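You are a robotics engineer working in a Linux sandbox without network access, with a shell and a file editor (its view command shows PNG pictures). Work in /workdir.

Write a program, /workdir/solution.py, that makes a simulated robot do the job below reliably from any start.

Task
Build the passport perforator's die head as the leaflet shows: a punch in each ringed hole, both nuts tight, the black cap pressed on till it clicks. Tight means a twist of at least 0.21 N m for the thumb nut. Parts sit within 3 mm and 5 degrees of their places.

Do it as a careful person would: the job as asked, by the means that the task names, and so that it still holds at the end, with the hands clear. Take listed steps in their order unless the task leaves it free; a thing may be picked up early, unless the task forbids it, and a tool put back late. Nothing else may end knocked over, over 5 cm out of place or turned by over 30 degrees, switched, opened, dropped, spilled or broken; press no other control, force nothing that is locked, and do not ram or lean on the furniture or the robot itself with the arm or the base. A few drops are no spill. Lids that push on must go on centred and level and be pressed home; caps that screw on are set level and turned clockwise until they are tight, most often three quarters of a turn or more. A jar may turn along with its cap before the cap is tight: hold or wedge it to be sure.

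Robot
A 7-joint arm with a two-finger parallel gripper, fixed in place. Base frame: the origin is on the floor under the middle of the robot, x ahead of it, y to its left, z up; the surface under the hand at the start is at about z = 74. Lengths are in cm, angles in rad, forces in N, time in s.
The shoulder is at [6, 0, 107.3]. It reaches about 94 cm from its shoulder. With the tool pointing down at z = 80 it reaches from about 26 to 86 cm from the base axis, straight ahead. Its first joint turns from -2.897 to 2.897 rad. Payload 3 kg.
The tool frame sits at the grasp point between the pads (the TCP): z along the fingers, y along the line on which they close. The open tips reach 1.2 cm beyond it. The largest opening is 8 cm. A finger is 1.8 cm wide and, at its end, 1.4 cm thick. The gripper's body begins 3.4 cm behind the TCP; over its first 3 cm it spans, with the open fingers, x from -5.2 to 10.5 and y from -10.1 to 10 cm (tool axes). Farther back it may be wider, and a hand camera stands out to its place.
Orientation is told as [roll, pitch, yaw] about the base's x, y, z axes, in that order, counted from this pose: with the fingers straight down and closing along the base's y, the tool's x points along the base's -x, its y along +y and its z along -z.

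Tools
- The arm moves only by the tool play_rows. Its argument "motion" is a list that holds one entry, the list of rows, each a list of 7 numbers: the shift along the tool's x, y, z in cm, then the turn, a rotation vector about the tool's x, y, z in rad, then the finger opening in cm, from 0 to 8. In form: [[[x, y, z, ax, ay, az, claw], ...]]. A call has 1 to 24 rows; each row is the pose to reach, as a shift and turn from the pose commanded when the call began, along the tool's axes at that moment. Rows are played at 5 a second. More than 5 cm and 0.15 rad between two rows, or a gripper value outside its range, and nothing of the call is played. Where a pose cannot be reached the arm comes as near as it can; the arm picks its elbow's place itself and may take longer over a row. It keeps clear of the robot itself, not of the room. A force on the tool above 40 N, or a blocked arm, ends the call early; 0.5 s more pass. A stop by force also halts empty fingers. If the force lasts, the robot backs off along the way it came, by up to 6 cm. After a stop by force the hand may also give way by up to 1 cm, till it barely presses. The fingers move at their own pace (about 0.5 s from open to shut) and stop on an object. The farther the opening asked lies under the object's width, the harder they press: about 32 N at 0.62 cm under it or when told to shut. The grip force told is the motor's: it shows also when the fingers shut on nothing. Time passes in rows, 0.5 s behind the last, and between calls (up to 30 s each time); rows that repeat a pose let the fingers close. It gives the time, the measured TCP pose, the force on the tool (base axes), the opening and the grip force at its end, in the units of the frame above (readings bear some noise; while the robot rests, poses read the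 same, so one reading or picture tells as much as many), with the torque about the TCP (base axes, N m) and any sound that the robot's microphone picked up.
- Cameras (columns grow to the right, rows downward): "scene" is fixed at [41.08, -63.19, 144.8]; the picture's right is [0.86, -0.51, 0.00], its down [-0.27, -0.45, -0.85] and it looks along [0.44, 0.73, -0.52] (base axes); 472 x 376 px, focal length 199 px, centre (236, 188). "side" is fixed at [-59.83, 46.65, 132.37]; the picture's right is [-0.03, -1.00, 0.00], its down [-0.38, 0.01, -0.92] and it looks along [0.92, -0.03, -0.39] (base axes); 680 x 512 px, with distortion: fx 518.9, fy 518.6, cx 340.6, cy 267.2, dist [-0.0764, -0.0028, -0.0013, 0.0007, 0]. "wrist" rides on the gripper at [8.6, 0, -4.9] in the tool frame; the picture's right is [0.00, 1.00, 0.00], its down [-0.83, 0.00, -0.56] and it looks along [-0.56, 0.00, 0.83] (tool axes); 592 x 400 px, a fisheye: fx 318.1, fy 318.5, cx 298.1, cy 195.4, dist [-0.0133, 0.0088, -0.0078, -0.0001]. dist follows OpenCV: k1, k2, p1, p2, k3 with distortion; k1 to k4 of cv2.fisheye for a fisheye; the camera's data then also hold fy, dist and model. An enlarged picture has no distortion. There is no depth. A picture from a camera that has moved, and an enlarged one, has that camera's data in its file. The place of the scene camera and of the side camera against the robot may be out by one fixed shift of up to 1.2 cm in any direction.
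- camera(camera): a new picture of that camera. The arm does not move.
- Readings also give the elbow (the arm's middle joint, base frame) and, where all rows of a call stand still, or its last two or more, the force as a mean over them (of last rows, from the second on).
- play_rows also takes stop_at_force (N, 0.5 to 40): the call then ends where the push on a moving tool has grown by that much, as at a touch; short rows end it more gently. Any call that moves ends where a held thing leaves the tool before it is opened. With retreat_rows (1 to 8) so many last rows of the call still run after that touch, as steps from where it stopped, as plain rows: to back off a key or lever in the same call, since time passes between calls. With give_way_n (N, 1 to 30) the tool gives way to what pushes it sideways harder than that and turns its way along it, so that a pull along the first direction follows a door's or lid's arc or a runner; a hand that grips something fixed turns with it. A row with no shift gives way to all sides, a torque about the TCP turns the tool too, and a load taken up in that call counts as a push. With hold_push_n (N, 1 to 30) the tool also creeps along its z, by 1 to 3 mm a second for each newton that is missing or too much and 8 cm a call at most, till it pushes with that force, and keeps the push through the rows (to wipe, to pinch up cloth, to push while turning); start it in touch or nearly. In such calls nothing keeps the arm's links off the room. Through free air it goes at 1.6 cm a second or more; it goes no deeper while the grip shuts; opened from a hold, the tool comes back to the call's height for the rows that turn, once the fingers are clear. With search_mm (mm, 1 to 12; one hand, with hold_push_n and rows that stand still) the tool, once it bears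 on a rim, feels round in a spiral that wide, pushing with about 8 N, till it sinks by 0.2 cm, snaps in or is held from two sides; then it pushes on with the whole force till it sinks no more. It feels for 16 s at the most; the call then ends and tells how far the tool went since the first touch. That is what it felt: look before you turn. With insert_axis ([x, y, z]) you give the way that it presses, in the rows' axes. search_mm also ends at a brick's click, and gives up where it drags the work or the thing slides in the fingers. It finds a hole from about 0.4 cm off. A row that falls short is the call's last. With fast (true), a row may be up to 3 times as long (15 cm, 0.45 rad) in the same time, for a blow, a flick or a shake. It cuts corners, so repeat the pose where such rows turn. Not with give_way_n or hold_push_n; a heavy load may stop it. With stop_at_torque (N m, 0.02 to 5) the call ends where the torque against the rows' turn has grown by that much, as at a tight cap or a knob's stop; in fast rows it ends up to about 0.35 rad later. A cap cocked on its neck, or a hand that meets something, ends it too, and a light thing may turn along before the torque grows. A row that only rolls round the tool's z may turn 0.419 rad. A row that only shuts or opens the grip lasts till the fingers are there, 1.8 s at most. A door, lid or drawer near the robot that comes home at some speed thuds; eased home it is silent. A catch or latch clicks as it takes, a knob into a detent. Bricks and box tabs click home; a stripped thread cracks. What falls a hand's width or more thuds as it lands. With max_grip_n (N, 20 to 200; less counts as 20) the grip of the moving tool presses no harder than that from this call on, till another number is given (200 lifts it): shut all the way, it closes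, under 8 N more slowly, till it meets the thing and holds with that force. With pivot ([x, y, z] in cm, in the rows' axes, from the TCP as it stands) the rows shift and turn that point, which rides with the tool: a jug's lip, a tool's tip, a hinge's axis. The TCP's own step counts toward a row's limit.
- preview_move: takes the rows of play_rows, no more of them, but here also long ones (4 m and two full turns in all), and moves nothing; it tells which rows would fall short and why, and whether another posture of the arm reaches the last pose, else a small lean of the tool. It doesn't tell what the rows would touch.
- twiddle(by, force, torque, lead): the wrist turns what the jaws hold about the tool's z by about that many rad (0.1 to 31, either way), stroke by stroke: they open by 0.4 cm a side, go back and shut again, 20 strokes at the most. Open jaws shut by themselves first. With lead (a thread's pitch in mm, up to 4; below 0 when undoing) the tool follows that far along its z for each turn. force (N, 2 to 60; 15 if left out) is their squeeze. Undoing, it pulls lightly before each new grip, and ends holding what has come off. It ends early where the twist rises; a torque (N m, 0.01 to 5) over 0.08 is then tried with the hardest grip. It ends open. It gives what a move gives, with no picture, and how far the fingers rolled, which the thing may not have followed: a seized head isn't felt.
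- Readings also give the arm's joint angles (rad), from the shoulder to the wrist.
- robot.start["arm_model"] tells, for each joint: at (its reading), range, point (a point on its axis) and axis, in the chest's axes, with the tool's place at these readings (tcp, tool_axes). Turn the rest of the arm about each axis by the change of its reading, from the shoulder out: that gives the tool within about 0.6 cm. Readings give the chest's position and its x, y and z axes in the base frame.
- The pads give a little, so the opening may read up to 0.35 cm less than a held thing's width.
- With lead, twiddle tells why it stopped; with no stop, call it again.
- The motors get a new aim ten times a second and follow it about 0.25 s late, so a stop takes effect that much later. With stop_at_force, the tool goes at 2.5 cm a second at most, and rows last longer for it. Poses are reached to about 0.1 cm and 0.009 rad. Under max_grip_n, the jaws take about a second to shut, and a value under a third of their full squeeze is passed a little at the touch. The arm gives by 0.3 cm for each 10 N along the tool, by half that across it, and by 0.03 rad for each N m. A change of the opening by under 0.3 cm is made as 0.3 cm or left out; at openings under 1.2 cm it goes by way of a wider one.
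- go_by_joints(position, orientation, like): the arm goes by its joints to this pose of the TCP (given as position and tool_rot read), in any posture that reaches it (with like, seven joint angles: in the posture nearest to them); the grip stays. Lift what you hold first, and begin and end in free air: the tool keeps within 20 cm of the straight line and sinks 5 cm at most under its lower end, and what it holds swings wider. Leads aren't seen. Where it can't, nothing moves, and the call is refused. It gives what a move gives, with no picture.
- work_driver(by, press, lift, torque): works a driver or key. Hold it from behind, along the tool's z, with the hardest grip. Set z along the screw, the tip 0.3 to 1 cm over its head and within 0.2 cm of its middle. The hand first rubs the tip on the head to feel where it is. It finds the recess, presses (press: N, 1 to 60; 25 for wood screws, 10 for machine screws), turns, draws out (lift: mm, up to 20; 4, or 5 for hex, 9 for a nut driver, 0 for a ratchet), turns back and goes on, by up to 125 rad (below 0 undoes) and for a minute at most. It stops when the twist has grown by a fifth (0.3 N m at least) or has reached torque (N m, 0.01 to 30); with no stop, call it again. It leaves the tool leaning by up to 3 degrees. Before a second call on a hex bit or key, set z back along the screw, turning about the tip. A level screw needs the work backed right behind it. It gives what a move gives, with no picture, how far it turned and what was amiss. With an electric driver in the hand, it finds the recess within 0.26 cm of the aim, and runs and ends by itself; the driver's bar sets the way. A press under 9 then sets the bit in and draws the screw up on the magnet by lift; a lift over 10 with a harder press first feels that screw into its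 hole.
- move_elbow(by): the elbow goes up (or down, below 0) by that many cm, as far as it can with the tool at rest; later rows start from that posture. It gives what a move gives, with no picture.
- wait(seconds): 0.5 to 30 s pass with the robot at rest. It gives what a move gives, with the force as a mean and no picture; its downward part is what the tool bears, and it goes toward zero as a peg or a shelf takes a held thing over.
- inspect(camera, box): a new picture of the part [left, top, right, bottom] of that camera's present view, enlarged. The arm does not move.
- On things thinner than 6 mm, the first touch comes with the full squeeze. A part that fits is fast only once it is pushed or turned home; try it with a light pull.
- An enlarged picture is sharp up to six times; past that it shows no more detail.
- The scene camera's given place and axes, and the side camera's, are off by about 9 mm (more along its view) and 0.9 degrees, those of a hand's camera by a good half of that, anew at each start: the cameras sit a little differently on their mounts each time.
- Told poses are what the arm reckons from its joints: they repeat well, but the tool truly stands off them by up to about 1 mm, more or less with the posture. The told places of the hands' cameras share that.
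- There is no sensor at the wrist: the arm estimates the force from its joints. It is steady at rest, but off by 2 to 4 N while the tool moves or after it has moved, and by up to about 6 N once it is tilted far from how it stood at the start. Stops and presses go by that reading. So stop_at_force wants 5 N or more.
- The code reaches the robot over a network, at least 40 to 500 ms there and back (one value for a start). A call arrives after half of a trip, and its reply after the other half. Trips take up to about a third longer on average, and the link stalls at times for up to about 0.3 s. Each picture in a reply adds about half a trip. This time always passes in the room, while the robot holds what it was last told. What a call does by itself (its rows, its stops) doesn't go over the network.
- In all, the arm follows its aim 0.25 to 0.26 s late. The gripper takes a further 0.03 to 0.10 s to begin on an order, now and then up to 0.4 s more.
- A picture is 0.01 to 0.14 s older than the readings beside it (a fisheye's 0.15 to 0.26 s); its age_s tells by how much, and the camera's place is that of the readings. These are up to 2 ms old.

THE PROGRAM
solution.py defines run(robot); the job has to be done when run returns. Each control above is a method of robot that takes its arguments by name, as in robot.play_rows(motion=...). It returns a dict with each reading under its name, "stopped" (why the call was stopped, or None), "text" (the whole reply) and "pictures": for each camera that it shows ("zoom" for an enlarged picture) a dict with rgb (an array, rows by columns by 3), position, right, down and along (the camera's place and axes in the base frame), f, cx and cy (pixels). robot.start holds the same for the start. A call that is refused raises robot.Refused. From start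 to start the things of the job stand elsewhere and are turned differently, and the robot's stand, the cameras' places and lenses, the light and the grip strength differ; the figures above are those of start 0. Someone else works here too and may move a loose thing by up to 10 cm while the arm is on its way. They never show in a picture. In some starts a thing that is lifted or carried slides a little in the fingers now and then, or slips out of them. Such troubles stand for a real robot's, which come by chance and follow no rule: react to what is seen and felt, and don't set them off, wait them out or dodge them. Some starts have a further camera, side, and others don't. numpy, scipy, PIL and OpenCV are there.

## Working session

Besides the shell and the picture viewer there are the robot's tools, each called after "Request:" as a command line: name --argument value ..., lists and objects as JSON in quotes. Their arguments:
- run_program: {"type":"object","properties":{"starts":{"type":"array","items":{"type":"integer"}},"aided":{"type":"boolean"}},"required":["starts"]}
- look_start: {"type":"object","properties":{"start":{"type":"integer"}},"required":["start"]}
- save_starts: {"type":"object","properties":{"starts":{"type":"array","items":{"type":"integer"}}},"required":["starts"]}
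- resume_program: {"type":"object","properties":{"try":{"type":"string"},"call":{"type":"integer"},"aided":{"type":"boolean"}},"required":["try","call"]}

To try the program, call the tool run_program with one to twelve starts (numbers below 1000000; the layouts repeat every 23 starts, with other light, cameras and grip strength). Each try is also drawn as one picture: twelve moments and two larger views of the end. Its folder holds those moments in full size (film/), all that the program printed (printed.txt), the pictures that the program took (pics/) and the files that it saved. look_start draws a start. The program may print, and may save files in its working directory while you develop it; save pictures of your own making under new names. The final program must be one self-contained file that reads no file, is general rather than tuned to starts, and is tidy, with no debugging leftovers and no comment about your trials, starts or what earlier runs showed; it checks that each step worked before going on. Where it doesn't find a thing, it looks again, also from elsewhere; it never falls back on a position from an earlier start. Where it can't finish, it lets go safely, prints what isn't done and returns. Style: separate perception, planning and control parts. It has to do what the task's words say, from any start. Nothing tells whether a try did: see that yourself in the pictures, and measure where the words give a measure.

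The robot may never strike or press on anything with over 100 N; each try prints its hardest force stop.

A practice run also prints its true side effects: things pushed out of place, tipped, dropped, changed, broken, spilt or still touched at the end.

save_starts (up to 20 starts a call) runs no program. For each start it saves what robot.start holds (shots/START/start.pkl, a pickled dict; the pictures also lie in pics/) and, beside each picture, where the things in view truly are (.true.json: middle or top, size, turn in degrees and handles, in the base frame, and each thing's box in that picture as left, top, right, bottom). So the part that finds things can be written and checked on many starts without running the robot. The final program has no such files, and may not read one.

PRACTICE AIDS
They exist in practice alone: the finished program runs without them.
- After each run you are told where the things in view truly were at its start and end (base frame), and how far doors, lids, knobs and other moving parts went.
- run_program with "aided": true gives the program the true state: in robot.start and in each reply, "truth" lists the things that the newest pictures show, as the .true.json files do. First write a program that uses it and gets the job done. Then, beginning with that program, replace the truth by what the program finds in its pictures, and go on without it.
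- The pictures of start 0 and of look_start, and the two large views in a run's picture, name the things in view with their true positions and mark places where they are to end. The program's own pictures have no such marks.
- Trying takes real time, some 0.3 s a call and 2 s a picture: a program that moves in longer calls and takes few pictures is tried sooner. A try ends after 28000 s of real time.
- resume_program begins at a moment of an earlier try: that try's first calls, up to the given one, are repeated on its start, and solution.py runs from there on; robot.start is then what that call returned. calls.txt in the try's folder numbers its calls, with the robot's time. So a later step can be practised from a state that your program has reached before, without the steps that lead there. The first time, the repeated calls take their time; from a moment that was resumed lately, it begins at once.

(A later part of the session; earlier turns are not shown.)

```bash
cd /workdir && cat src/70_job.py
```

```text
class Handler:
    """Looks round, travels, picks parts up and sets them down."""

    SURVEY_HEIGHT = TABLE + 30.5
    SURVEY_RINGS = ((42, 0.0, 0.25), (58, -1.5, 0.35), (68, -3.0, 0.45))
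    SURVEY_STEP = 0.37

    def __init__(self, robot):
        self.arm = Arm(robot)
        self.eye = Eye(robot, self.arm)
        self.kinematics = Kinematics(robot.start)
        self.scene = Scene()
        self.middle_bearing = self.kinematics.bearing(self.arm.aim.p)
        self.failed_grasps, self.suspects, self.sweeps = [], [], 0

    def planner(self, *but):
        return Planner(self.kinematics, self.scene.others(*but), self.arm.aim)

    def go(self, pose, claw=None):
        """Travels to a pose, clear of all things, and keeps the elbow up."""
        claw = self.arm.claw if claw is None else claw
        for _ in range(3):
            path = self.planner().route(pose, max(claw, self.arm.gap), self.arm.load)
            if path is None:
                raise Mishap("there is no free way")
            arrived = self.arm.play(path + [pose], claw)
            if self.arm.stopped:
                raise Mishap(f"the arm was stopped on its way ({self.arm.stopped})", self.arm.pose.p)
            self.lift_elbow(0.45 if arrived else 0.1)
            if arrived:
                return
        raise Mishap("the arm doesn't get there")

    def lift_elbow(self, slack):
        """Brings the arm back to its elbow-up posture, from high enough for the hand's dip on the way."""
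        here = self.arm.aim
        joints = self.kinematics.solve(here)
        if joints is None or abs(joints - self.arm.joints).max() < slack:
            return
        lift = self.planner().headroom(self.arm.joints, joints, self.arm.gap, self.arm.load)
        if lift == 0:
            self.arm.swing(here, joints)
        elif lift and self.kinematics.solve(here.raised(lift)) is not None:
            self.arm.move(here.raised(lift))
            self.arm.swing(here.raised(lift), joints)
            self.arm.move(here)

    def lookout(self, pose, points, shifts):
        """The pose, shifted as little as needed for the camera to see the points past the load."""
        planner, load = self.planner(), self.arm.load

        def cost(tool):
            room = planner.room(tool, self.arm.gap, load, 1.0)
            shown = Outlook(tool, self.arm.gap, self.eye.mount, load).shows(points).mean()
            return planner.strain(tool) + 0.05 * tool.distance(pose) - 3 * shown - 5 * room

        return min((pose.shifted(shift) for shift in shifts), key=cost)

    def ring_views(self, ring, bearings):
        """Views from high up along an arc round the shoulder, from the nearer end on."""
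        radius, spin, pitch = ring
        here = self.kinematics.bearing(self.arm.aim.p)
        views = []
        for bearing in sorted((b for b in bearings if abs(b) < 2.5), reverse=here > np.mean(bearings)):
            pose = self.kinematics.from_polar(radius, bearing, self.SURVEY_HEIGHT, spin, pitch)
            if self.arm.swing(pose, self.kinematics.solve(pose)):
                views.append(self.eye.view())
        return views

    def stagger(self):
        """The share of a step by which a sweep is shifted, so that each looks from other places."""
        self.sweeps += 1
        return 0.38 * (self.sweeps - 1) % 1

    def survey(self):
        """Finds with a first sweep which way the things on the table lie, then each of them."""
        swept = self.middle_bearing + self.SURVEY_STEP * (np.arange(-2, 3) + self.stagger())
        views = self.ring_views(self.SURVEY_RINGS[0], swept)
        spots = [spot for spot in calibrate(self.eye.mount, views)
                 if abs(spot[2] - TABLE - 12) < 16 and 35 < np.hypot(*spot[:2]) < 100]
        if len(spots) > 10:
            self.middle_bearing = np.percentile([self.kinematics.bearing(spot) for spot in spots], (5, 95)).mean()
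        bearings = self.middle_bearing + self.SURVEY_STEP * np.arange(-2.5, 3)
        further = [b for b in bearings if abs(swept - b).min() > 0.6 * self.SURVEY_STEP]
        views += self.ring_views(self.SURVEY_RINGS[0], further) if further else []
        for ring in self.SURVEY_RINGS[1:]:
            views += self.ring_views(ring, bearings)
        corners = np.array([self.kinematics.from_polar(radius, self.middle_bearing + bearing, 0, 0).p[:2]
                            for radius in (24, 100) for bearing in np.linspace(-1.3, 1.3, 9)])
        self.scene.survey(views, corners.min(0), corners.max(0))

    def look_round(self, place, radius=16.0, closely=False):
        """Looks at a place from several sides and brings the scene up to date there."""
        centre = np.array([*place[:2], TABLE + 1])
        views = []
        for pose in self.planner().viewpoints(centre, 1.7 * radius, 8.0):
            if self.arm.load:
                pose = self.lookout(pose, centre + circle(radius / 2, 0)[0], [*circle(12, 0, count=8)[0], 0 * UP])
            self.go(pose, None if self.arm.load else 8.0)
            views.append(self.eye.view())
            if closely:
                views.append(self.eye.close_up(place, 4.5))
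        if views:
            self.scene.revise(views, centre, radius)

    def look_at_stack(self):
        self.look_round(self.scene.stack()[0].pose.p, 12.0)

    def follow_hint(self):
        """Looks closely at a place where a missing part may have shown, if there is one."""
        hinted = [shape for shape in self.scene.parts_missing() if shape in self.scene.hints]
        if hinted:
            self.look_round(self.scene.hints.pop(hinted[0]), 12.0, closely=True)

    def search_table(self):
        """Looks over the whole table for what is missing, each time from other places."""
        bearings = self.middle_bearing + self.SURVEY_STEP * (np.arange(-3, 3) + self.stagger())
        here = self.kinematics.bearing(self.arm.aim.p)
        self.go(self.kinematics.from_polar(50, here, self.SURVEY_HEIGHT, -1.0, 0.3), 8.0)
        views = [view for ring in self.SURVEY_RINGS for view in self.ring_views(ring, bearings)]
        self.scene.revise(views, self.kinematics.from_polar(45, self.middle_bearing, TABLE, 0).p, 55)

    def check_place(self, target):
        """Makes sure by a view from here that the target, and the things round it, are still in their places."""
        views = [self.eye.view()]
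        neighbours = [thing for thing in self.scene.near(target.middle, 14)
                      if thing not in (target, *self.suspects) and self.scene.in_sight(thing, views)]
        gone = [thing for thing in neighbours if not self.scene.still_there(thing, views)]
        self.suspects += gone
        if target.shape.round and target.pose.tilt > 0.05:
            views.append(self.eye.close_up(target.middle, 3.5))
        if gone or not self.scene.track(target, views, usual_doubt(target.shape, target.pose) / 2):
            raise Mishap(f"things have moved round the {target.shape.name}", target.middle)

    def pick(self, thing, use_cost, rough=False):
        """Takes a thing up; False if there is no way to grasp it."""
        seen_from = None
        for _ in range(4):
            grasp, _ = self.planner(thing).grasp(thing, use_cost, self.failed_grasps, rough)
            if grasp is None:
                return False
            hover = grasp.tool.raised(Planner.HOVER)
            if seen_from and seen_from.distance(hover) < 2.5 and seen_from.angle(hover) < 0.6:
                break
            self.failed_grasps.append(grasp.tool)
            self.go(hover, grasp.width + FINGER_ROOM)
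            self.failed_grasps.pop()
            self.check_place(thing)
            seen_from = hover
        self.failed_grasps.append(grasp.tool)
        self.take(thing, grasp)
        self.failed_grasps.pop()
        self.arm.move(hover)
        return True

    def take(self, thing, grasp):
        """Comes down round a thing from just above, and shuts the fingers on it."""
        hover = grasp.tool.raised(Planner.HOVER)
        self.arm.move(hover, grasp.width + FINGER_ROOM)
        if not self.arm.descend(grasp.tool.raised(-0.05 * (grasp.width == PLATE_WIDTH)), 0.5):
            raise Mishap(f"the fingers didn't get down round the {thing.shape.name}", thing.middle)
        self.arm.set_fingers(0.0)
        if not grasp.fits(self.arm.gap):
            raise Mishap(f"the fingers didn't shut on the {thing.shape.name}", thing.middle)
        self.arm.load = Load(thing, self.arm.pose.inverse() @ thing.pose, min(grasp.width, self.arm.gap + 0.4))
        self.scene.take(thing)

    def drag_free(self, plate):
        """Drags a plate away from what it leans on or lies against, if there is a way, and looks where it is then."""
        way = self.planner(plate).dragging(plate, self.scene.table)
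        if way is None:
            raise Mishap(f"the {plate.shape.name} can't be grasped", plate.middle)
        tool, shift = way
        self.go(tool.raised(Planner.HOVER), 0.0)
        self.arm.feel(tool.raised(-1.0), 0.25)
        self.arm.wipe(shift, 14)
        self.arm.move(self.arm.aim.raised(Planner.HOVER))
        self.look_round(plate.middle + shift)

    def track_load(self, views):
        """Finds from views how the load sits in the fingers; False if it doesn't show there."""
        load, tool = self.arm.load, self.arm.pose
        square = squeezed(load.grip, load.thing.shape)
        guesses = [(square, (0.12, 0.03, 0.12, 0.01, 0.04, 0.01)), (load.grip, (0.12, 0.05, 0.12, 0.03, 0.04, 0.01)),
                   (square, (0.4, 0.04, 0.4, 0.03, 0.2, 0.03))]
        if load.thing.shape is NUT:
            guesses.append((turned_over(square, NUT), guesses[0][1]))
        views = [view.but(carried=[]) for view in views]
        matcher = Matcher(load.thing.shape, views, self.scene.things, tool.R, tool.R @ (0.4 * UP - square.p))
        pose, rating = matcher.best([matcher.fit(tool @ grip, doubt)[0] for grip, doubt in guesses])
        if rating > LEAST_RATING:
            load.grip = tool.inverse() @ pose
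        return rating > LEAST_RATING

    def release(self, rise):
        """Lets go of the load where it is and draws the hand up."""
        load, self.arm.load = self.arm.load, None
        load.thing.pose = self.arm.pose @ load.grip
        self.scene.put(load.thing)
        self.arm.set_fingers(load.width + FINGER_ROOM)
        self.arm.move(self.arm.aim.raised(rise))

    def free_spots(self, thing, near):
        return list(itertools.islice(self.planner(thing).free_spots(thing.shape, self.scene.table, near), 0, 40, 8))

    def stowing_cost(self, thing):
        """A function that rates a load of this thing by how upright it can be set down."""
        planner, spots = self.planner(thing), self.free_spots(thing, thing.middle)[:1]
        return lambda load: next((3 * tilt for tilt, *_ in planner.stowings(load, spots)), np.inf)

    def set_aside(self, use_cost=None):
        """Puts the load on a free spot of the table, if it can be so that a grasp for its use is then possible."""
        load, planner = self.arm.load, self.planner()
        self.track_load([self.eye.view()])
        ways = list(itertools.islice(planner.stowings(load, self.free_spots(load.thing, self.arm.pose.p)), 12))
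        if not ways:
            raise Mishap(f"there is no free spot for the {load.thing.shape.name}")
        handy = (way for way in ways if use_cost and planner.grasp(Thing(load.thing.shape, way[2]), use_cost)[0])
        _, placing, rest = next(handy, ways[0])
        tool = (placing.goal @ load.grip.inverse()).raised(placing.drop)
        self.go(tool.raised(Planner.HOVER))
        self.arm.descend(tool, 0.3)
        self.release(Planner.HOVER)
        load.thing.pose = rest

    def let_go(self):
        """Sets the load on a free spot or, failing that, on whatever is under it."""
        try:
            self.set_aside()
        except Mishap:
            if self.arm.load and not self.arm.lost_load():
                height = hand_height(self.arm.pose, self.arm.gap, self.arm.load)
                self.arm.descend(self.arm.aim.raised(0.1 - height))
                self.release(Planner.HOVER)

    def get_clear(self):
        """Lets go of what isn't a load, and lifts the hand out from between the things."""
        if self.arm.lost_load():
            self.arm.load, self.scene.held = None, []
        if not self.arm.load and self.arm.claw == 0:
            self.arm.set_fingers(min(8.0, self.arm.gap + FINGER_ROOM))
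        low = hand_height(self.arm.pose, self.arm.gap, self.arm.load)
        self.arm.play(straight(self.arm.aim, self.arm.aim.raised(np.clip(POST_TOP + 1.5 - low, 0.5, 10))))

    def recover(self, place):
        """Gets the hand clear after a mishap, and looks ever more widely for what has changed."""
        place = self.arm.pose.p if self.arm.lost_load() else place
        self.get_clear()
        if not self.scene.stack():
            return
        if place is not None:
            self.look_round(place)
        for look in (self.follow_hint, self.look_at_stack, self.follow_hint, self.search_table, self.follow_hint):
            if self.scene.parts_missing() and not self.arm.load:
                look()


class Job:
    """Builds the die head step by step."""

    PITCH = 0.125
    NUT_GRIP = 30
    TRIES = 8

    def __init__(self, robot):
        self.hand = Handler(robot)
        self.arm, self.eye, self.scene = self.hand.arm, self.hand.eye, self.hand.scene
        self.refused = robot.Refused

    def steps(self):
        """The leaflet's steps in their order: what is done, and how."""
        seats = [(f"seat a {seat.shape.name}", partial(self.fill, seat)) for seat in SEATS]
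        nuts = [(f"{verb} a thumb nut", partial(action, seat))
                for verb, action in (("run down", self.run_down), ("tighten", self.tighten))
                for seat in SEATS if seat.shape is NUT]
        return [("find the parts", self.find_parts), *seats[:-1], *nuts, seats[-1],
                ("press the cap home", self.press_cap)]

    def run(self):
        steps = self.steps()
        try:
            while steps:
                self.persist(steps[0][1])
                steps.pop(0)
        except Exception as trouble:
            left = ", ".join(f"{name} ({count}x)" for name, count in Counter(name for name, _ in steps).items())
            print(f"Stopped: {trouble}. Not done: {left}.")
        else:
            print("The die head is built.")
        self.stand_clear()

    def persist(self, step):
        """Tries a step till it works, with a recovery after each mishap."""
        trouble = None
        for _ in range(self.TRIES):
            try:
                if trouble:
                    self.hand.recover(trouble.place)
                return step()
            except Mishap as mishap:
                trouble = mishap
        raise trouble

    def stand_clear(self):
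        """Puts down what the hand still holds and lifts it away."""
        try:
            self.hand.get_clear()
            if self.arm.load:
                self.hand.let_go()
            self.arm.move(self.arm.aim.raised(np.clip(TABLE + 22 - self.arm.aim.p[2], 0, 12)))
        except (Mishap, self.refused) as trouble:
            print(f"The hand isn't clear: {trouble}.")

    def find_parts(self):
        self.hand.survey()
        if not self.scene.all(SHOE) or len(self.scene.parts_missing()) > 3:
            raise Mishap("the parts aren't in sight")

    def base(self, shape):
        return next(thing for thing in self.scene.stack() if thing.shape is shape)

    def placing(self, seat, planner, load, turns=36):
        return planner.placing(load, alike(seat.pose(self.base(seat.base)), seat.shape, turns), seat.entry, seat.drop)

    def seat_cost(self, seat, planner):
        """A function that rates a load for the seat."""
        return lambda load: self.placing(seat, planner, load, 12)[1]

    def fetch(self, seat):
        """Takes up a part for the seat, first one that has landed on the stack; False if it was only got free."""
        parts = sorted(self.scene.loose(seat.shape), key=lambda part: -self.hand.kinematics.polar(part.pose)[0])
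        if not parts:
            raise Mishap(f"no loose {seat.shape.name} is in sight")
        strays = [part for part in parts if part.middle[2] > TABLE + 2.5]
        if self.pick_any(strays, seat):
            return True
        if any(map(self.make_room, strays)):
            return False
        if self.pick_any([part for part in parts if part not in strays], seat):
            return True
        if seat.shape.round:
            raise Mishap(f"the {seat.shape.name} can't be grasped", parts[0].middle)
        self.hand.drag_free(parts[0])
        return False

    def make_room(self, stray):
        """Sets aside the seated punch that is nearest to a stray part; False if there is none to take."""
        def gap(punch):
            return np.linalg.norm(stray.cloud() - punch.pose(UP * PUNCH.height), axis=1).min()

        for punch in sorted((part for part in self.scene.top() if part.shape is PUNCH), key=gap):
            if gap(punch) < 3.0 and self.hand.pick(punch, self.hand.stowing_cost(punch)):
                self.hand.set_aside()
                return True
        return False

    def pick_any(self, parts, seat):
        """Takes up one of the parts, with a grasp that suits the seat or else to set it down more handily."""
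        return (any(self.hand.pick(part, self.seat_cost(seat, self.hand.planner(part))) for part in parts)
                or any(self.hand.pick(part, self.hand.stowing_cost(part), rough=True) for part in parts))

    def fill(self, last):
        """Sees to it that a seat, and each seat before it, has its part; gives that of the last."""
        seats = SEATS[:SEATS.index(last) + 1]
        for _ in range(16):
            parts = {seat: self.scene.occupant(seat) for seat in SEATS if seat in seats or seat.shape is last.shape}
            empty = [seat for seat in seats if parts[seat] is None]
            if not empty:
                return parts[last]
            if self.arm.load and self.arm.load.thing.shape is not empty[0].shape:
                self.hand.set_aside()
            if self.arm.load or self.fetch(empty[0]):
                self.deliver(empty[0])
        raise Mishap(f"no grasp of the {last.shape.name} suits its seat")

    def deliver(self, seat):
        """Puts the load on the seat or, if it can't go there as it is held, sets it down for a better grasp."""
        part, placing = self.arm.load.thing, self.arm.load.misses < 2 and self.sight(seat)
        if placing:
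            self.insert(seat, placing)
            self.confirm(seat, part)
        else:
            self.hand.set_aside(self.seat_cost(seat, self.hand.planner()))

    def sight(self, seat):
        """Brings the load over the seat and measures both; gives the placing, or None if the grasp doesn't suit."""
        load, base = self.arm.load, self.base(seat.base)
        for _ in range(3):
            placing, _ = self.placing(seat, self.hand.planner(), load)
            if placing is None:
                return None
            hover = (placing.goal @ load.grip.inverse()).raised(seat.entry + 1.6)
            self.hand.go(hover if seat.shape.round else self.plate_lookout(hover))
            on_base = base.pose.inverse() @ placing.goal
            views = [self.eye.view()]
            if seat.shape.round:
                views.append(self.eye.close_up(seat.pose(base).p + (seat.entry + 1.6) * UP, 3.2))
            if not self.hand.track_load(views):
                load.misses += 1
                raise Mishap(f"the {seat.shape.name} doesn't show in the fingers")
            if not self.scene.track_stack(views, base):
                raise Mishap("the stack isn't in its place", base.middle)
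            if not self.scene.check_top(views):
                self.hand.set_aside()
                raise Mishap("a part has left its seat", base.middle)
            placing, _ = self.hand.planner().placing(load, [base.pose @ on_base], seat.entry, seat.drop)
            if placing and (placing.goal @ load.grip.inverse()).angle(hover) < 0.15:
                return placing
        return None

    def plate_lookout(self, hover):
        """A pose near the hover from which the plate hides neither the posts nor the parts it is to lie on."""
        shoe = self.base(SHOE).pose
        posts = [shoe(circle(0.7, z, x)[0]) for x in POSTS for z in (POST_TOP - 1, POST_TOP)]
        below = [part.middle + circle(0.7, 1.0)[0] for part in self.scene.top()]
        shifts = [side * reach * shoe.R[:, 1] for side in (-1, 1) for reach in (4.5, 6, 7.5, 9, 10.5)]
        return self.hand.lookout(hover, np.vstack(posts + below), shifts)

    def insert(self, seat, placing):
        """Lowers the load into the seat and lets go; a plate first comes to rest there, if the fingers reach."""
        tool = placing.goal @ self.arm.load.grip.inverse()
        lowest = tool.p[2] + (placing.drop or (0.05 if seat.shape.round else -0.12))
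        self.arm.move(tool.raised(seat.entry + 1.6))
        self.arm.line_up(tool.raised(seat.entry + 0.3))
        for reach in (0.18, 0.18, 0.35, 0):
            self.arm.feel(Pose((*self.arm.aim.p[:2], lowest), self.arm.aim.R), 0.25)
            if self.arm.pose.p[2] - tool.p[2] - placing.drop < 0.3:
                if seat.shape is BACKING_PLATE:
                    self.arm.wiggle(0.15)  # One end may hang on the shoulder that the posts have just over this seat.
                return self.hand.release(max(4.0, seat.entry - placing.drop))
            if reach:
                self.arm.wiggle(reach)
        self.arm.load.misses += 1
        raise Mishap(f"the {seat.shape.name} doesn't go home")

    def confirm(self, seat, part):
        """Checks by a view that the part has come to rest in its seat."""
        base = self.base(seat.base)
        part.pose = min(alike(seat.pose(base), part.shape), key=part.pose.angle)
        self.scene.seated.append(part)
        views = [self.eye.view()]
        self.scene.track_stack(views)
        pose = self.scene.locate(part, views, (0.04, 0.04, 0.3, 0.01, 0.01, 0.005))
        if pose is None or pose.distance(part.pose) > 0.35 or not seat.holds(Thing(part.shape, pose), base):
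            self.scene.seated.remove(part)
            raise Mishap(f"the {part.shape.name} isn't in its seat", base.middle)
        if not self.scene.check_top(views):
            raise Mishap("a part has left its seat", base.middle)

    def over_nut(self, nut, spin, rise=0.0):
        return Pose(nut.pose.p + (1.55 + rise) * UP, hand_axes(self.hand.kinematics.bearing(nut.pose.p) - spin))

    def gauge(self, nut):
        """Looks at a nut from above it; tells how far it has yet to go down."""
        self.hand.go(self.over_nut(nut, self.hand.kinematics.spin(self.arm.aim), 4.0), 3.8)
        views = [self.eye.view(), self.eye.close_up(nut.middle, 3.0)]
        plate = self.base(BACKING_PLATE)
        if not self.scene.track_stack(views) or not self.scene.track(nut, views, (0.02, 0.02, 0.25, 0, 0, 0)):
            raise Mishap("the thumb nut doesn't show on its post", nut.middle)
        return plate.pose.inverse()(nut.pose.p)[2] - 0.6

    def strokes(self, nut, angle):
        """Turns a nut clockwise by the angle, stroke by stroke, following it down."""
        kinematics = self.hand.kinematics
        offset = self.arm.joints[6] - kinematics.spin(self.arm.pose)
        low, high = kinematics.low[6] - offset + 0.25, kinematics.high[6] - offset - 0.25
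        count = int(angle / (high - low)) + 1
        stroke = angle / count
        low = np.clip(kinematics.spin(self.arm.aim), low, high - stroke)
        self.hand.go(self.over_nut(nut, low, 3.0), 3.8)
        if not self.arm.descend(self.over_nut(nut, low)):
            raise Mishap("the fingers didn't get down round the thumb nut")
        spins = np.linspace(low, low + stroke, int(stroke / 0.4) + 2)
        for number in range(count):
            if number:
                self.arm.play([self.over_nut(nut, spin) for spin in spins[::-1]], 3.8)
            sink = (spins - low) * self.PITCH / (2 * np.pi)
            path = [self.over_nut(nut, spin, -depth) for spin, depth in zip(spins, sink)]
            if not self.arm.play(path, 0.0, max_grip_n=self.NUT_GRIP):
                raise Mishap(f"turning the thumb nut was stopped ({self.arm.stopped})")
            nut.pose = nut.pose.raised(-sink[-1])
        self.arm.set_fingers(3.8)

    def run_down(self, seat):
        """Screws a nut down to just over the plate, so that neither nut tips the plate."""
        nut = self.fill(seat)
        for _ in range(3):
            height = self.gauge(nut)
            if height < 0.22:
                return
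            self.strokes(nut, (height - 0.08) / self.PITCH * 2 * np.pi)
        raise Mishap("the thumb nut doesn't run down")

    def tighten(self, seat):
        """Turns a nut till the twist has risen, then once more with the full grip."""
        nut = self.fill(seat)
        self.gauge(nut)
        if not self.arm.descend(self.over_nut(nut, self.hand.kinematics.spin(self.arm.aim))):
            raise Mishap("the fingers didn't get down round the thumb nut")
        for _ in range(2):
            self.arm.twiddle(by=12.0, lead=10 * self.PITCH, torque=0.26)
            if self.arm.stopped:
                break
        self.gauge(nut)
        self.strokes(nut, 2.0)
        if self.gauge(nut) > 0.25:
            raise Mishap("the thumb nut isn't down on the plate")

    def press_cap(self):
        """Presses on the cap with the shut fingers, ever harder till it clicks."""
        cap = self.fill(SEATS[-1])
        spin = self.hand.kinematics.spin(self.arm.aim)
        top = Pose(cap.pose.p + (CAP.height + 1.2) * UP, hand_axes(self.hand.kinematics.bearing(cap.pose.p) - spin))
        self.hand.go(top.raised(2.5), 0.0)
        self.arm.sounds.clear()
        for force in (20, 28, 36):
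            self.arm.move(top.raised(0.5))
            self.arm.feel(top.raised(-1.6), 0.1, force)
            if self.arm.sounds:
                break
        self.arm.move(top.raised(4.0))
        if not self.arm.sounds:
            raise Mishap("the cap doesn't click")


def run(robot):
    Job(robot).run()
```

```bash
cd /workdir && cat src/60_arm.py && cat src/55_plan.py
```

```text
# =====================================================================================
# Control
# =====================================================================================


class Mishap(Exception):
    """A step didn't work; it may be tried again after a look round the place, if one is given."""

    def __init__(self, reason, place=None):
        super().__init__(reason)
        self.place = place


class Arm:
    """Moves the hand through poses given in the base frame."""

    ROWS_PER_CALL = 24

    def __init__(self, robot):
        self.robot, self.claw, self.sounds, self.load = robot, 8.0, [], None
        self.read(robot.start)
        self.aim = self.pose

    def read(self, reply):
        self.pose = Pose(reply["position"], Rotation.from_euler("xyz", reply["tool_rot"]).as_matrix() @ FINGERS_DOWN)
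        self.gap, self.joints, self.stopped = reply["finger_gap"], reply["joint angles"], reply.get("stopped")
        self.short = "out of reach" in reply.get("text", "")
        self.sounds += [line for line in reply.get("text", "").splitlines() if line.startswith("heard")]

    def lost_load(self):
        return self.load is not None and (self.gap < self.load.width / 2 or "left the tool" in (self.stopped or ""))

    def play(self, path, claw=None, **options):
        """Goes through the poses; False if the arm was stopped or fell short."""
        self.claw = self.claw if claw is None else claw
        for first in range(0, len(path), self.ROWS_PER_CALL):
            poses = path[first:first + self.ROWS_PER_CALL]
            steps = [self.aim.inverse() @ pose for pose in poses]
            rows = [np.r_[step.p, turn_vector(step.R), self.claw].tolist() for step in steps]
            self.read(self.robot.play_rows(motion=[rows], **options))
            if self.stopped or self.short:
                self.aim = self.pose
                if self.lost_load():
                    raise Mishap(f"the {self.load.thing.shape.name} slipped out of the fingers")
                return False
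            self.aim = poses[-1]
        self.aim = self.aim.toward(self.pose, 0.5)
        return True

    def swing(self, pose, joints):
        """Goes by the joints to a pose in free air, in the given posture; False if there is no way."""
        angles = Rotation.from_matrix(pose.R @ FINGERS_DOWN).as_euler("xyz").tolist()
        try:
            self.read(self.robot.go_by_joints(position=pose.p.tolist(), orientation=angles, like=joints.tolist()))
        except self.robot.Refused:
            return False
        self.aim = self.pose
        if self.stopped:
            raise Mishap(f"the arm was stopped ({self.stopped})")
        return True

    def move(self, pose, claw=None):
        """Goes straight to a pose in free air and comes to rest there."""
        if not self.play(straight(self.aim, pose) + [pose], claw):
            raise Mishap(f"the arm was stopped ({self.stopped or 'out of reach'})")

    def feel(self, pose, step=0.4, force=7.0):
        """Goes toward a pose, slowly at last, till it is there or touches something; tells how far short it is."""
        near = pose.toward(self.aim, min(1, 0.45 / (pose.distance(self.aim) + 1e-6)))
        self.play(straight(self.aim, near, step) + straight(near, pose, min(step, 0.12)), stop_at_force=force)
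        return self.pose.distance(pose)

    def descend(self, pose, step=0.4):
        """Feels down to a pose; False if something is in the way. As the force reading wavers, it tries twice."""
        if self.feel(pose, step) < 0.3:
            return True
        self.move(self.aim.raised(0.4))
        return self.feel(pose, step) < 0.3

    def line_up(self, pose):
        """Comes down the last bit to a pose, as exactly as the joints allow."""
        self.move(pose.raised(0.5))
        for height in (0.25, 0.1, 0.0):
            if height < 0.25 and np.linalg.norm((self.pose.p - pose.p)[:2]) < 0.04 and self.pose.angle(pose) < 0.007:
                break
            self.move(pose.raised(height))

    def wiggle(self, reach):
        """Circles ever wider under a light push, to slip off a rim."""
        middle = self.aim.raised(-0.15)
        path = [middle.nudged([reach * s * np.cos(16 * s), reach * s * np.sin(16 * s), 0, 0, 0, 0.01 * np.sin(25 * s)])
                for s in np.linspace(0.05, 1, 20)]
        self.play(path + [middle], stop_at_force=25)

    def wipe(self, shift, push):
        """Presses on what is under the fingers and goes along by the shift."""
        self.play([self.aim] * 3 + straight(self.aim, self.aim.shifted(shift), 0.25), hold_push_n=push)
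        self.aim = self.pose

    def set_fingers(self, claw):
        self.play([self.aim], claw)

    def twiddle(self, **options):
        self.read(self.robot.twiddle(**options))
        self.aim, self.claw = self.pose, self.gap


class Eye:
    """Takes views with the wrist camera."""

    def __init__(self, robot, arm):
        self.robot, self.arm = robot, arm
        self.mount = Mount(arm.pose, robot.camera(camera="wrist")["pictures"]["wrist"])

    def situation(self):
        return self.arm.pose, self.arm.gap, self.mount, self.arm.load

    def view(self):
        return View(self.robot.camera(camera="wrist")["pictures"]["wrist"], *self.situation())

    def close_up(self, centre, radius):
        """An enlarged view of a place."""
        lens = self.mount.lens
        local = (self.arm.pose @ self.mount.pose).inverse()(centre)
        half = np.clip(radius / np.linalg.norm(local) * lens.focal[0], 50, 190)
        middle = np.clip(lens.pixels(local), half, lens.size - half)
        box = [int(side) for side in (*(middle - half), *(middle + half))]
        picture = self.robot.inspect(camera="wrist", box=box)["pictures"]["zoom"]
        return View(picture, *self.situation())
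ROUND_GRIPS = {SPRING: [(1.9, 2.0), (0.6, 2.0)], PUNCH: [(3.3, 1.3)], NUT: [(1.05, 2.8)], CAP: [(1.05, 2.8)],
               BACKING_PLATE: [(1.33, 1.6)]}
FINGER_ROOM = 1.0
LEAST_DOWN = 0.3


@dataclass
class Grasp:
    """A hand pose at a part, and the part's width there; in a rough grasp the part may turn between the pads."""
    tool: Pose
    width: float
    rough: bool = False

    def fits(self, gap):
        """Whether fingers that have shut to this gap hold the part."""
        return (0.25 if self.rough else self.width - 0.4) < gap < self.width + 0.3


@dataclass
class Load:
    """A part in the hand; the grip is its pose in the tool's frame, and misses count how often it didn't go home."""
    thing: Thing
    grip: Pose
    width: float
    misses: int = 0


@dataclass
class Placing:
    """A pose for the load, and how far over it the fingers have to let go."""
    goal: Pose
    drop: float


def cheapest(options, further_cost):
    """Of (cost, option) pairs, the best with the further cost added, and its whole cost."""
    best, least = None, np.inf
    for cost, option in sorted(options, key=lambda pair: pair[0]):
        if cost >= least - 0.15:
            break
        cost += further_cost(option)
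        if cost < least:
            best, least = option, cost
    return best, least


def slant_cost(axes):
    """A cost for a hand that doesn't point down, the more so with the camera low."""
    if axes[2, 2] > -LEAST_DOWN or axes[2, 0] < -0.65:
        return np.inf
    return np.arccos(min(1, -axes[2, 2])) * 2.2 + 1.2 * max(0, -axes[2, 0]) + 2 * abs(axes[2, 1])


def round_grasps(thing):
    """Grasps across a round part, with their costs; a plate is taken by its shank only at need."""
    first = np.arctan2(thing.pose.R[2, 1], thing.pose.R[2, 0])
    standing = abs(thing.pose.R[2, 2]) > 0.9
    rolls = (0, -0.15, 0.15) if standing and thing.shape in (SPRING, NUT, CAP) else (0,)
    for yaw, pitch, roll in itertools.product(first + np.arange(24) * np.pi / 12, np.arange(48) * np.pi / 24, rolls):
        axes = hand_axes(yaw, pitch, roll)
        world = thing.pose.R @ axes
        if slant_cost(world) == np.inf or abs(world[2, 1]) > 0.45:
            continue
        asides = (0, 0.45 * np.sign(world[2, 0])) if abs(world[2, 0]) > 0.2 else (0,)
        for (height, width), depth, aside in itertools.product(ROUND_GRIPS[thing.shape], (0.4, 0.6, 0.8, 1.05), asides):
            cost = slant_cost(world) + 8 * abs(roll) + depth + 2 * abs(aside) + 4 * (thing.shape in PLATES)
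            yield cost, Grasp(thing.pose @ Pose(height * UP - axes @ (-aside, 0, depth), axes), width)


def rough_grasps(thing):
    """Grasps from any side, to take a small part out from between others, with their costs."""
    cloud, axis = thing.cloud(), thing.pose.R[:, 2]
    first = np.arctan2(axis[1], axis[0])
    for skew, pitch in itertools.product(np.arange(48) * np.pi / 24, np.arange(-0.6, 0.61, 0.1)):
        axes, ahead = hand_axes(first + skew, pitch), hand_axes(first + skew)[:, 0]
        lowest = cloud[:, 2].min() + 1.2 * np.cos(pitch) + 0.9 * abs(np.sin(pitch))
        cost = 9 + slant_cost(axes) + 1.5 * abs(np.sin(2 * skew)) * np.hypot(*axis[:2])
        for aside, lift in itertools.product(np.arange(-1.6, 1.61, 0.4), (0.08, 0.3, 0.6)):
            tool = Pose((*(thing.middle + aside * ahead - 0.7 * axes[:, 2])[:2], lowest + lift), axes)
            x, y, z = tool.inverse()(cloud).T
            between, pinched = y[abs(x) < 1.0], y[(abs(x) < 0.75) & (z < 1.0)]
            if len(pinched) > 0.08 * len(y) and np.ptp(pinched) > 0.8 * np.ptp(between):
                centred = tool.shifted(axes[:, 1] * (between.min() + between.max()) / 2)
                yield cost - 3 * len(pinched) / len(y), Grasp(centred, np.ptp(between), rough=True)


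def flat_grasps(thing):
    """Grasps across a plate's width, with their costs; the hand may be more upright than the plate."""
    thickness = thing.shape.solids[0].high[2]
    slant = np.arcsin(thing.pose.R[2, 1])
    rolls = np.linspace(0, -slant, int(abs(slant) / 0.045) + 1)
    for end, pitch, roll in itertools.product((0, np.pi), np.arange(-0.75, 0.76, 0.15), rolls):
        axes = turn((roll, 0, 0)) @ hand_axes(end, pitch)
        tips = 1.2 * np.cos(pitch) + 0.9 * abs(np.sin(pitch)) - PLATE_WIDTH / 2 * abs(np.sin(roll))
        for along, bite in itertools.product(np.arange(-6.5, 6.6, 0.5), {thickness - 0.13, 0.47, 0.36, 0.27}):
            cost = 1.5 * abs(pitch) + 4 * abs(roll) + 0.12 * along ** 2 + 0.6 / bite
            yield cost, Grasp(thing.pose @ Pose((along, 0, thickness - bite + tips), axes), PLATE_WIDTH)


def face_grasps(thing):
    """Grasps by the faces of a plate that stands on a long edge, with their costs."""
    thickness, upper = thing.shape.solids[0].high[2], np.sign(thing.pose.R[2, 1])
    for end, pitch, roll in itertools.product((0, np.pi), (-0.3, 0, 0.3), np.arange(-0.45, 0.46, 0.15)):
        axes = turn((roll - upper * np.pi / 2, 0, 0)) @ hand_axes(end, pitch)
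        for along, depth in itertools.product(range(-6, 7), (-0.3, 0.2, 0.7)):
            cost = slant_cost(thing.pose.R @ axes) + 4 * abs(roll) + 0.12 * along ** 2 + 3 - depth
            place = (along, upper * (PLATE_WIDTH / 2 - depth), thickness / 2)
            yield cost, Grasp(thing.pose @ Pose(place, axes), thickness)


def grasps(thing, rough=False):
    """All grasps of a part, with their costs; the rough ones only if asked for."""
    families = [round_grasps] * (thing.shape in ROUND_GRIPS)
    families += [rough_grasps] * rough if thing.shape.round else [flat_grasps, face_grasps]
    return [(cost, grasp) for family in families for cost, grasp in family(thing) if grasp.tool.R[2, 2] < -LEAST_DOWN]


def release_tilts(shape):
    """The tilts at which a part may be let go on the table, each with the tilt at which it then comes to rest."""
    if shape is PUNCH:
        lying = RESTING_TILTS[PUNCH][0]
        return [(0, 0), (lying, lying), (lying + 0.8, lying)]
    extras = (0, 0.22) if shape.round else (0, 0.25, 1.15)
    return [(rest + extra, rest) for rest in [0, *RESTING_TILTS.get(shape, [])] for extra in extras]


def squeezed(grip, shape):
    """The grip once the pads have squared and centred the part."""
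    axis = grip.R[:, 2]
    squared = unit(axis * ([0, 1, 0] if abs(axis[1]) > 0.7 else [1, 0, 1]))
    grip = Pose(R=turn(np.cross(axis, squared))) @ grip
    return grip.shifted([0, -grip(UP * shape.height / 2)[1], 0])


def box_gaps(boxes, points):
    """The distance of each point (a column) from the nearest box."""
    beyond = (np.maximum(box.low[:, None] - points, points - box.high[:, None]) for box in boxes)
    return np.sqrt(np.min([(np.maximum(way, 0) ** 2).sum(0) for way in beyond], axis=0))


BODY_BOXES = [box.grown(0.25) for box in HAND_BOXES]
BODY_CORNERS = np.vstack([box.corners() for box in BODY_BOXES])


def hand_height(tool, gap, load=None):
    """How far the hand, with its load if given, is over the table."""
    x, y, z = abs(tool.R[2])
    lowest = min((BODY_CORNERS @ tool.R[2]).min(), -0.9 * x - (gap / 2 + 1.45) * y - 1.2 * z)
    if load:
        lowest = min(lowest, (load.grip(load.thing.shape.cloud) @ tool.R[2]).min())
    return tool.p[2] + lowest - TABLE


class Planner:
    """Finds hand poses and paths that the arm reaches and that keep clear of the given things."""

    HOVER = 6.0
    SHUT_FINGER = finger_boxes(0)[1::2]
    LEAFLET_FACE = np.unique(Box((-21.6, 21.6), (-0.1, -0.1), (0.2, 31.0)).surface(0.7), axis=0)

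    def __init__(self, kinematics, things, start):
        self.kinematics, self.things, self.start = kinematics, things, start
        clouds = [thing.pose(self.LEAFLET_FACE) if thing.shape is LEAFLET else thing.cloud() for thing in things]
        self.points = np.ascontiguousarray(np.vstack(clouds).T)
        self.tree = cKDTree(self.points.T)

    def clearance(self, tool, gap, enough):
        """The least room between the hand and any thing, as far as it is less than enough."""
        x, y, z = local = tool.R.T @ (self.points - tool.p[:, None])
        np.abs(y, out=y)
        by_body = (z < enough - 3.1) & (y < enough + 10.7) & (x > -5.8 - enough) & (x < enough + 11.8)
        by_fingers = (z < enough + 1.2) & (y < enough + gap / 2 + 2.8) & (abs(x) < enough + 1.1)
        return min(box_gaps(BODY_BOXES, local[:, by_body]).min(initial=enough),
                   box_gaps(self.SHUT_FINGER, local[:, by_fingers] - [[0], [gap / 2], [0]]).min(initial=enough))

    def load_clearance(self, tool, load, enough):
        local = (tool @ load.grip).inverse()(self.points.T)
        near = local[abs(local).max(1) < load.thing.shape.radius + load.thing.shape.height + enough]
        return min(solid.distance(near).min(initial=enough) for solid in load.thing.shape.solids)

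    def room(self, tool, gap, load, enough=2.2):
        """The least room round the hand and its load, if it has one."""
        return min(self.clearance(tool, gap, enough), self.load_clearance(tool, load, enough) if load else enough)

    def strain(self, tool):
        """A cost for the arm's posture; infinite where it doesn't reach or the forearm comes near anything."""
        joints = self.kinematics.solve(tool)
        if joints is None:
            return np.inf
        forearm = np.linspace(*self.kinematics.forward(joints)[1][[3, 5]], 6)
        if forearm[:, 2].min() < TABLE + 9 or self.tree.query(forearm, distance_upper_bound=7.8)[0].min() < np.inf:
            return np.inf
        stretch = ramp(joints[3], 0.95, self.kinematics.ELBOW_BEND)
        return 0.8 * stretch + 0.5 * ramp(abs(joints[2]), 0.2, 0.9) + 0.5 * ramp(abs(joints[4]), 0.5, 2.0)

    def travel(self, tool):
        return 0.06 * abs(self.kinematics.spin(tool) - self.kinematics.spin(self.start))

    def descent_cost(self, tool, gap, rise):
        """A cost for coming straight down to a pose; infinite where that can't be done."""
        height = hand_height(tool, gap)
        if height < 0.04 or (room := self.clearance(tool, gap, 0.8)) < 0.06:
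            return np.inf
        room = min(room, *(self.clearance(tool.raised(lift), gap, 0.8) for lift in (1.2, rise / 2, rise)))
        if room < 0.06 or (strain := self.strain(tool)) == np.inf:
            return np.inf
        return 0.25 / room - 0.25 / 0.8 + 2 * ramp(height, 0.11, 0.04) + strain + self.strain(tool.raised(rise)) / 2

    def grasp(self, thing, use_cost, failed=(), rough=False):
        """The best grasp, or None, and its cost.

        use_cost rates a load for what follows; hand poses that have failed count against like ones.
        """
        uses, least_gap = {}, 0.12 if thing.shape.round else 0.25

        def failures(tool):
            return sum(tool.distance(pose) + 3 * tool.angle(pose) < 1.5 for pose in failed)

        def further_cost(grasp):
            grip = grasp.tool.inverse() @ thing.pose
            gap = grasp.width + FINGER_ROOM
            kind = tuple(np.round([*grip.p, *grip.R[:, 2], 0 if thing.shape.round else grip.R[0, 0]], 2))
            if uses.get(kind) == np.inf or (cost := self.descent_cost(grasp.tool, gap, self.HOVER)) == np.inf:
                return np.inf
            if kind not in uses:
                passed = np.vstack([grip(thing.shape.cloud) - lift * grasp.tool.R[2] for lift in (0, 0.7, 1.4)])
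                fits = box_gaps(finger_boxes(gap)[:2] + BODY_BOXES, passed.T).min() > least_gap
                uses[kind] = use_cost(Load(thing, grip, grasp.width)) if fits else np.inf
            return cost + uses[kind]

        options = [(cost + self.travel(g.tool) + failures(g.tool), g) for cost, g in grasps(thing, rough)]
        return cheapest(options, further_cost)

    def placing(self, load, goals, entry, most_drop):
        """The best way to bring the load straight down to one of the goals, or None, and its cost."""
        back, gap = load.grip.inverse(), load.width + FINGER_ROOM

        def further_cost(placing):
            return self.descent_cost((placing.goal @ back).raised(placing.drop), gap, entry - placing.drop + 2.5)

        costs = [(slant_cost(goal.R @ back.R) + self.travel(goal @ back), goal) for goal in goals]
        drops = np.arange(0, most_drop + 0.01, 0.15)
        options = [(cost + 0.5 * drop, Placing(goal, drop)) for cost, goal in costs for drop in drops]
        return cheapest(options, further_cost)

    def stowings(self, load, spots):
        """Ways to set the load down on the spots, the most upright first: each its tilt, placing and resting pose."""
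        shape = load.thing.shape
        for tilt, rest in release_tilts(shape):
            yaws = np.arange(0, 2 * np.pi, np.pi / 4 if shape.round else np.pi) if tilt else [0]
            for spot, yaw in itertools.product(spots, yaws):
                placing, _ = self.placing(load, alike(spot @ resting(shape, tilt, yaw), shape, 24), 3.5, 0.6)
                if placing:
                    yield tilt, placing, spot @ resting(shape, rest, yaw)

    def slides(self, plate, table):
        """Shifts after which a plate lies flat and can be grasped, with their costs; they may push small things."""
        flat = Thing(plate.shape, Pose.level(*plate.middle[:2], TABLE, plate.pose.yaw))
        handiest = [grasp.tool for _, grasp in sorted(flat_grasps(flat), key=lambda option: option[0])[:80:2]]
        gap = PLATE_WIDTH + 2 * FINGER_ROOM
        for heading in flat.pose.yaw + np.arange(16) * np.pi / 8:
            met = set()
            for length in np.arange(1.0, 14.1):
                shift = length * turn(heading * UP)[:, 0]
                met |= {thing for thing in self.things if thing.reached(plate.pose(plate.shape.core) + shift, 0.15)}
                if not all(thing.shape.round for thing in met) or table.inset(flat.cloud() + shift) < 0:
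                    break
                free = not any(thing.reached(flat.cloud() + shift, -0.2) for thing in self.things if thing not in met)
                if free and any(self.descent_cost(tool.shifted(shift), gap, self.HOVER) < np.inf for tool in handiest):
                    yield 0.2 * length + 2 * len(met), shift
                    break

    def dragging(self, plate, table):
        """The best way to drag a plate free with the shut fingers on it, or None: their pose and the shift."""
        cloud = plate.cloud()
        top = cloud[np.linalg.norm((cloud - plate.middle)[:, :2], axis=1) < 1.3][:, 2].max()
        touches = [Pose((*plate.middle[:2], top), hand_axes(plate.pose.yaw + yaw, pitch)) @ Pose(-1.3 * UP)
                   for yaw in np.arange(8) * np.pi / 4 for pitch in (0, -0.25, 0.25, -0.5, 0.5)]
        options = [(cost + slant_cost(tool.R), (tool, shift))
                   for cost, shift in self.slides(plate, table) for tool in touches]

        def further_cost(option):
            tool, shift = option
            sunken = shift + (TABLE + plate.shape.height - top) * UP
            return sum(self.descent_cost(tool.shifted(way), 0, self.HOVER) for way in (0, shift / 2, sunken)) / 3

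        return cheapest(options, further_cost)[0]

    def route(self, end, gap, load=None):
        """Poses from the start to the end, clear of everything; or None."""
        direct = self.arch(self.start, end, gap, load)
        if direct:
            return direct
        first, last = (self.sidestep(pose, gap, load) for pose in (self.start, end))
        middle = self.arch(first, last, gap, load)
        return middle and straight(self.start, first) + middle + straight(last, end)

    def sidestep(self, pose, gap, load):
        """A pose to which the hand can go straight from this one, and that has the most room over it."""
        needed = min(self.room(pose, gap, load), 1.0) - 0.1

        def cost(near):
            steps = straight(pose, near, 1.0)
            if self.strain(near) == np.inf or any(self.room(step, gap, load) < needed for step in steps):
                return np.inf
            return 0.05 * pose.distance(near) - min(self.room(near.raised(lift), gap, load) for lift in range(0, 19, 3))

        shifts = [shift for reach in (3, 6, 10) for shift in circle(reach, 0, count=10)[0]]
        return min([pose, *map(pose.shifted, shifts)], key=cost)

    def arch(self, start, end, gap, load):
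        """Poses from one to another that go up, over or round everything, and down; or None."""
        kinematics = self.kinematics
        first, last = kinematics.polar(start), kinematics.polar(end)
        lowest = max(pose.p[2] + 5.0 - hand_height(pose, gap, load) for pose in (start, end))
        level, widest = max(first[2], last[2], lowest), max(first[0], last[0])
        ends = [(pose, min(self.room(pose, gap, load), 1.0) - 0.1) for pose in (start, end)]

        def passable(pose):
            needed = min(2.2, *(0.8 * end_room + 0.25 * pose.distance(near) for near, end_room in ends))
            return self.room(pose, gap, load) >= needed and hand_height(pose, gap, load) > 0.5

        def via(polar, rise, pull, righted):
            radius, bearing, _, spin, *slant = polar
            turned = [np.clip(spin, kinematics.low[6], kinematics.high[6])] if righted else [spin, *slant]
            return kinematics.from_polar(max(min(radius, widest - pull), 38 + righted), bearing, level + rise, *turned)

        for detour in sorted(itertools.product((0, 2, 5, 9, 15, 24), (0, 6, 13, 21, 30), (0, 7)), key=sum):
            vias = [via(first, *detour), via(last, *detour)]
            legs = [(a, b) for a, b in zip([start, *vias], [*vias, end]) if a.distance(b) + a.angle(b) > 0.01]
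            path = [pose for a, b in legs for pose in kinematics.sweep(a, b) + [b]] or [end]
            if all(map(passable, path)) and all(self.strain(pose) < np.inf for pose in vias + path[1::3]):
                return path
        return None

    def headroom(self, joints, goal, gap, load):
        """How far the hand has to go up before the arm may change its posture; None if that doesn't help."""
        path = [self.kinematics.forward(between)[0] for between in np.linspace(joints, goal, 8)]
        for lift in (0, 3, 6, 10, 15):
            lifted = (pose.raised(lift) for pose in path)
            if all(self.room(pose, gap, load) > 1.8 and hand_height(pose, gap, load) > 1.8 for pose in lifted):
                return lift
        return None

    def viewpoints(self, centre, distance, gap):
        """Hand poses from which the camera sees a place from several sides."""
        poses = []
        for spin, lean in ((-3.0, 0.15), (-1.5, 0.4), (0.0, 0.45), (1.4, 0.35)):
            axes = hand_axes(self.kinematics.bearing(centre) - spin, CAMERA_SLANT - lean)
            pose = Pose(centre - axes @ (CAMERA_PLACE + distance * CAMERA_AHEAD), axes)
            inward = unit((self.kinematics.points[0] - centre) * [1, 1, 0])
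            for pull, rise in ((0, 0), (-8, 0), (7, 3), (14, 6), (21, 9)):
                near = pose.shifted(inward * pull + UP * rise)
                if self.strain(near) < 0.8 and self.clearance(near, gap, 2.0) > 1.9:
                    poses.append(near)
                    break
        return poses if self.kinematics.spin(self.start) < -0.8 else poses[::-1]

    def free_spots(self, shape, table, near):
        """Level poses on the table with room round them for a part and the fingers, the handiest first."""
        outline = shape.bounds.grown(2.5).surface(1.5)
        outline = outline[outline[:, 2] == outline[:, 2].min()]
        taken = cKDTree(self.points[:2].T)
        bearings = self.kinematics.bearing(near) + np.arange(-1.2, 1.21, 0.06)
        yaws = (0,) if shape.round else np.arange(4) * np.pi / 4
        spots = [Pose.level(*self.kinematics.from_polar(radius, bearing, 0, 0).p[:2], TABLE, bearing + yaw)
                 for radius in range(42, 75, 4) for bearing in bearings for yaw in yaws]
        spots.sort(key=lambda spot: np.linalg.norm(spot.p - near))
        return (spot for spot in spots
                if table.inset(spot(outline)) > 0 and taken.query(spot(outline)[:, :2])[0].min() > 1.2)
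```

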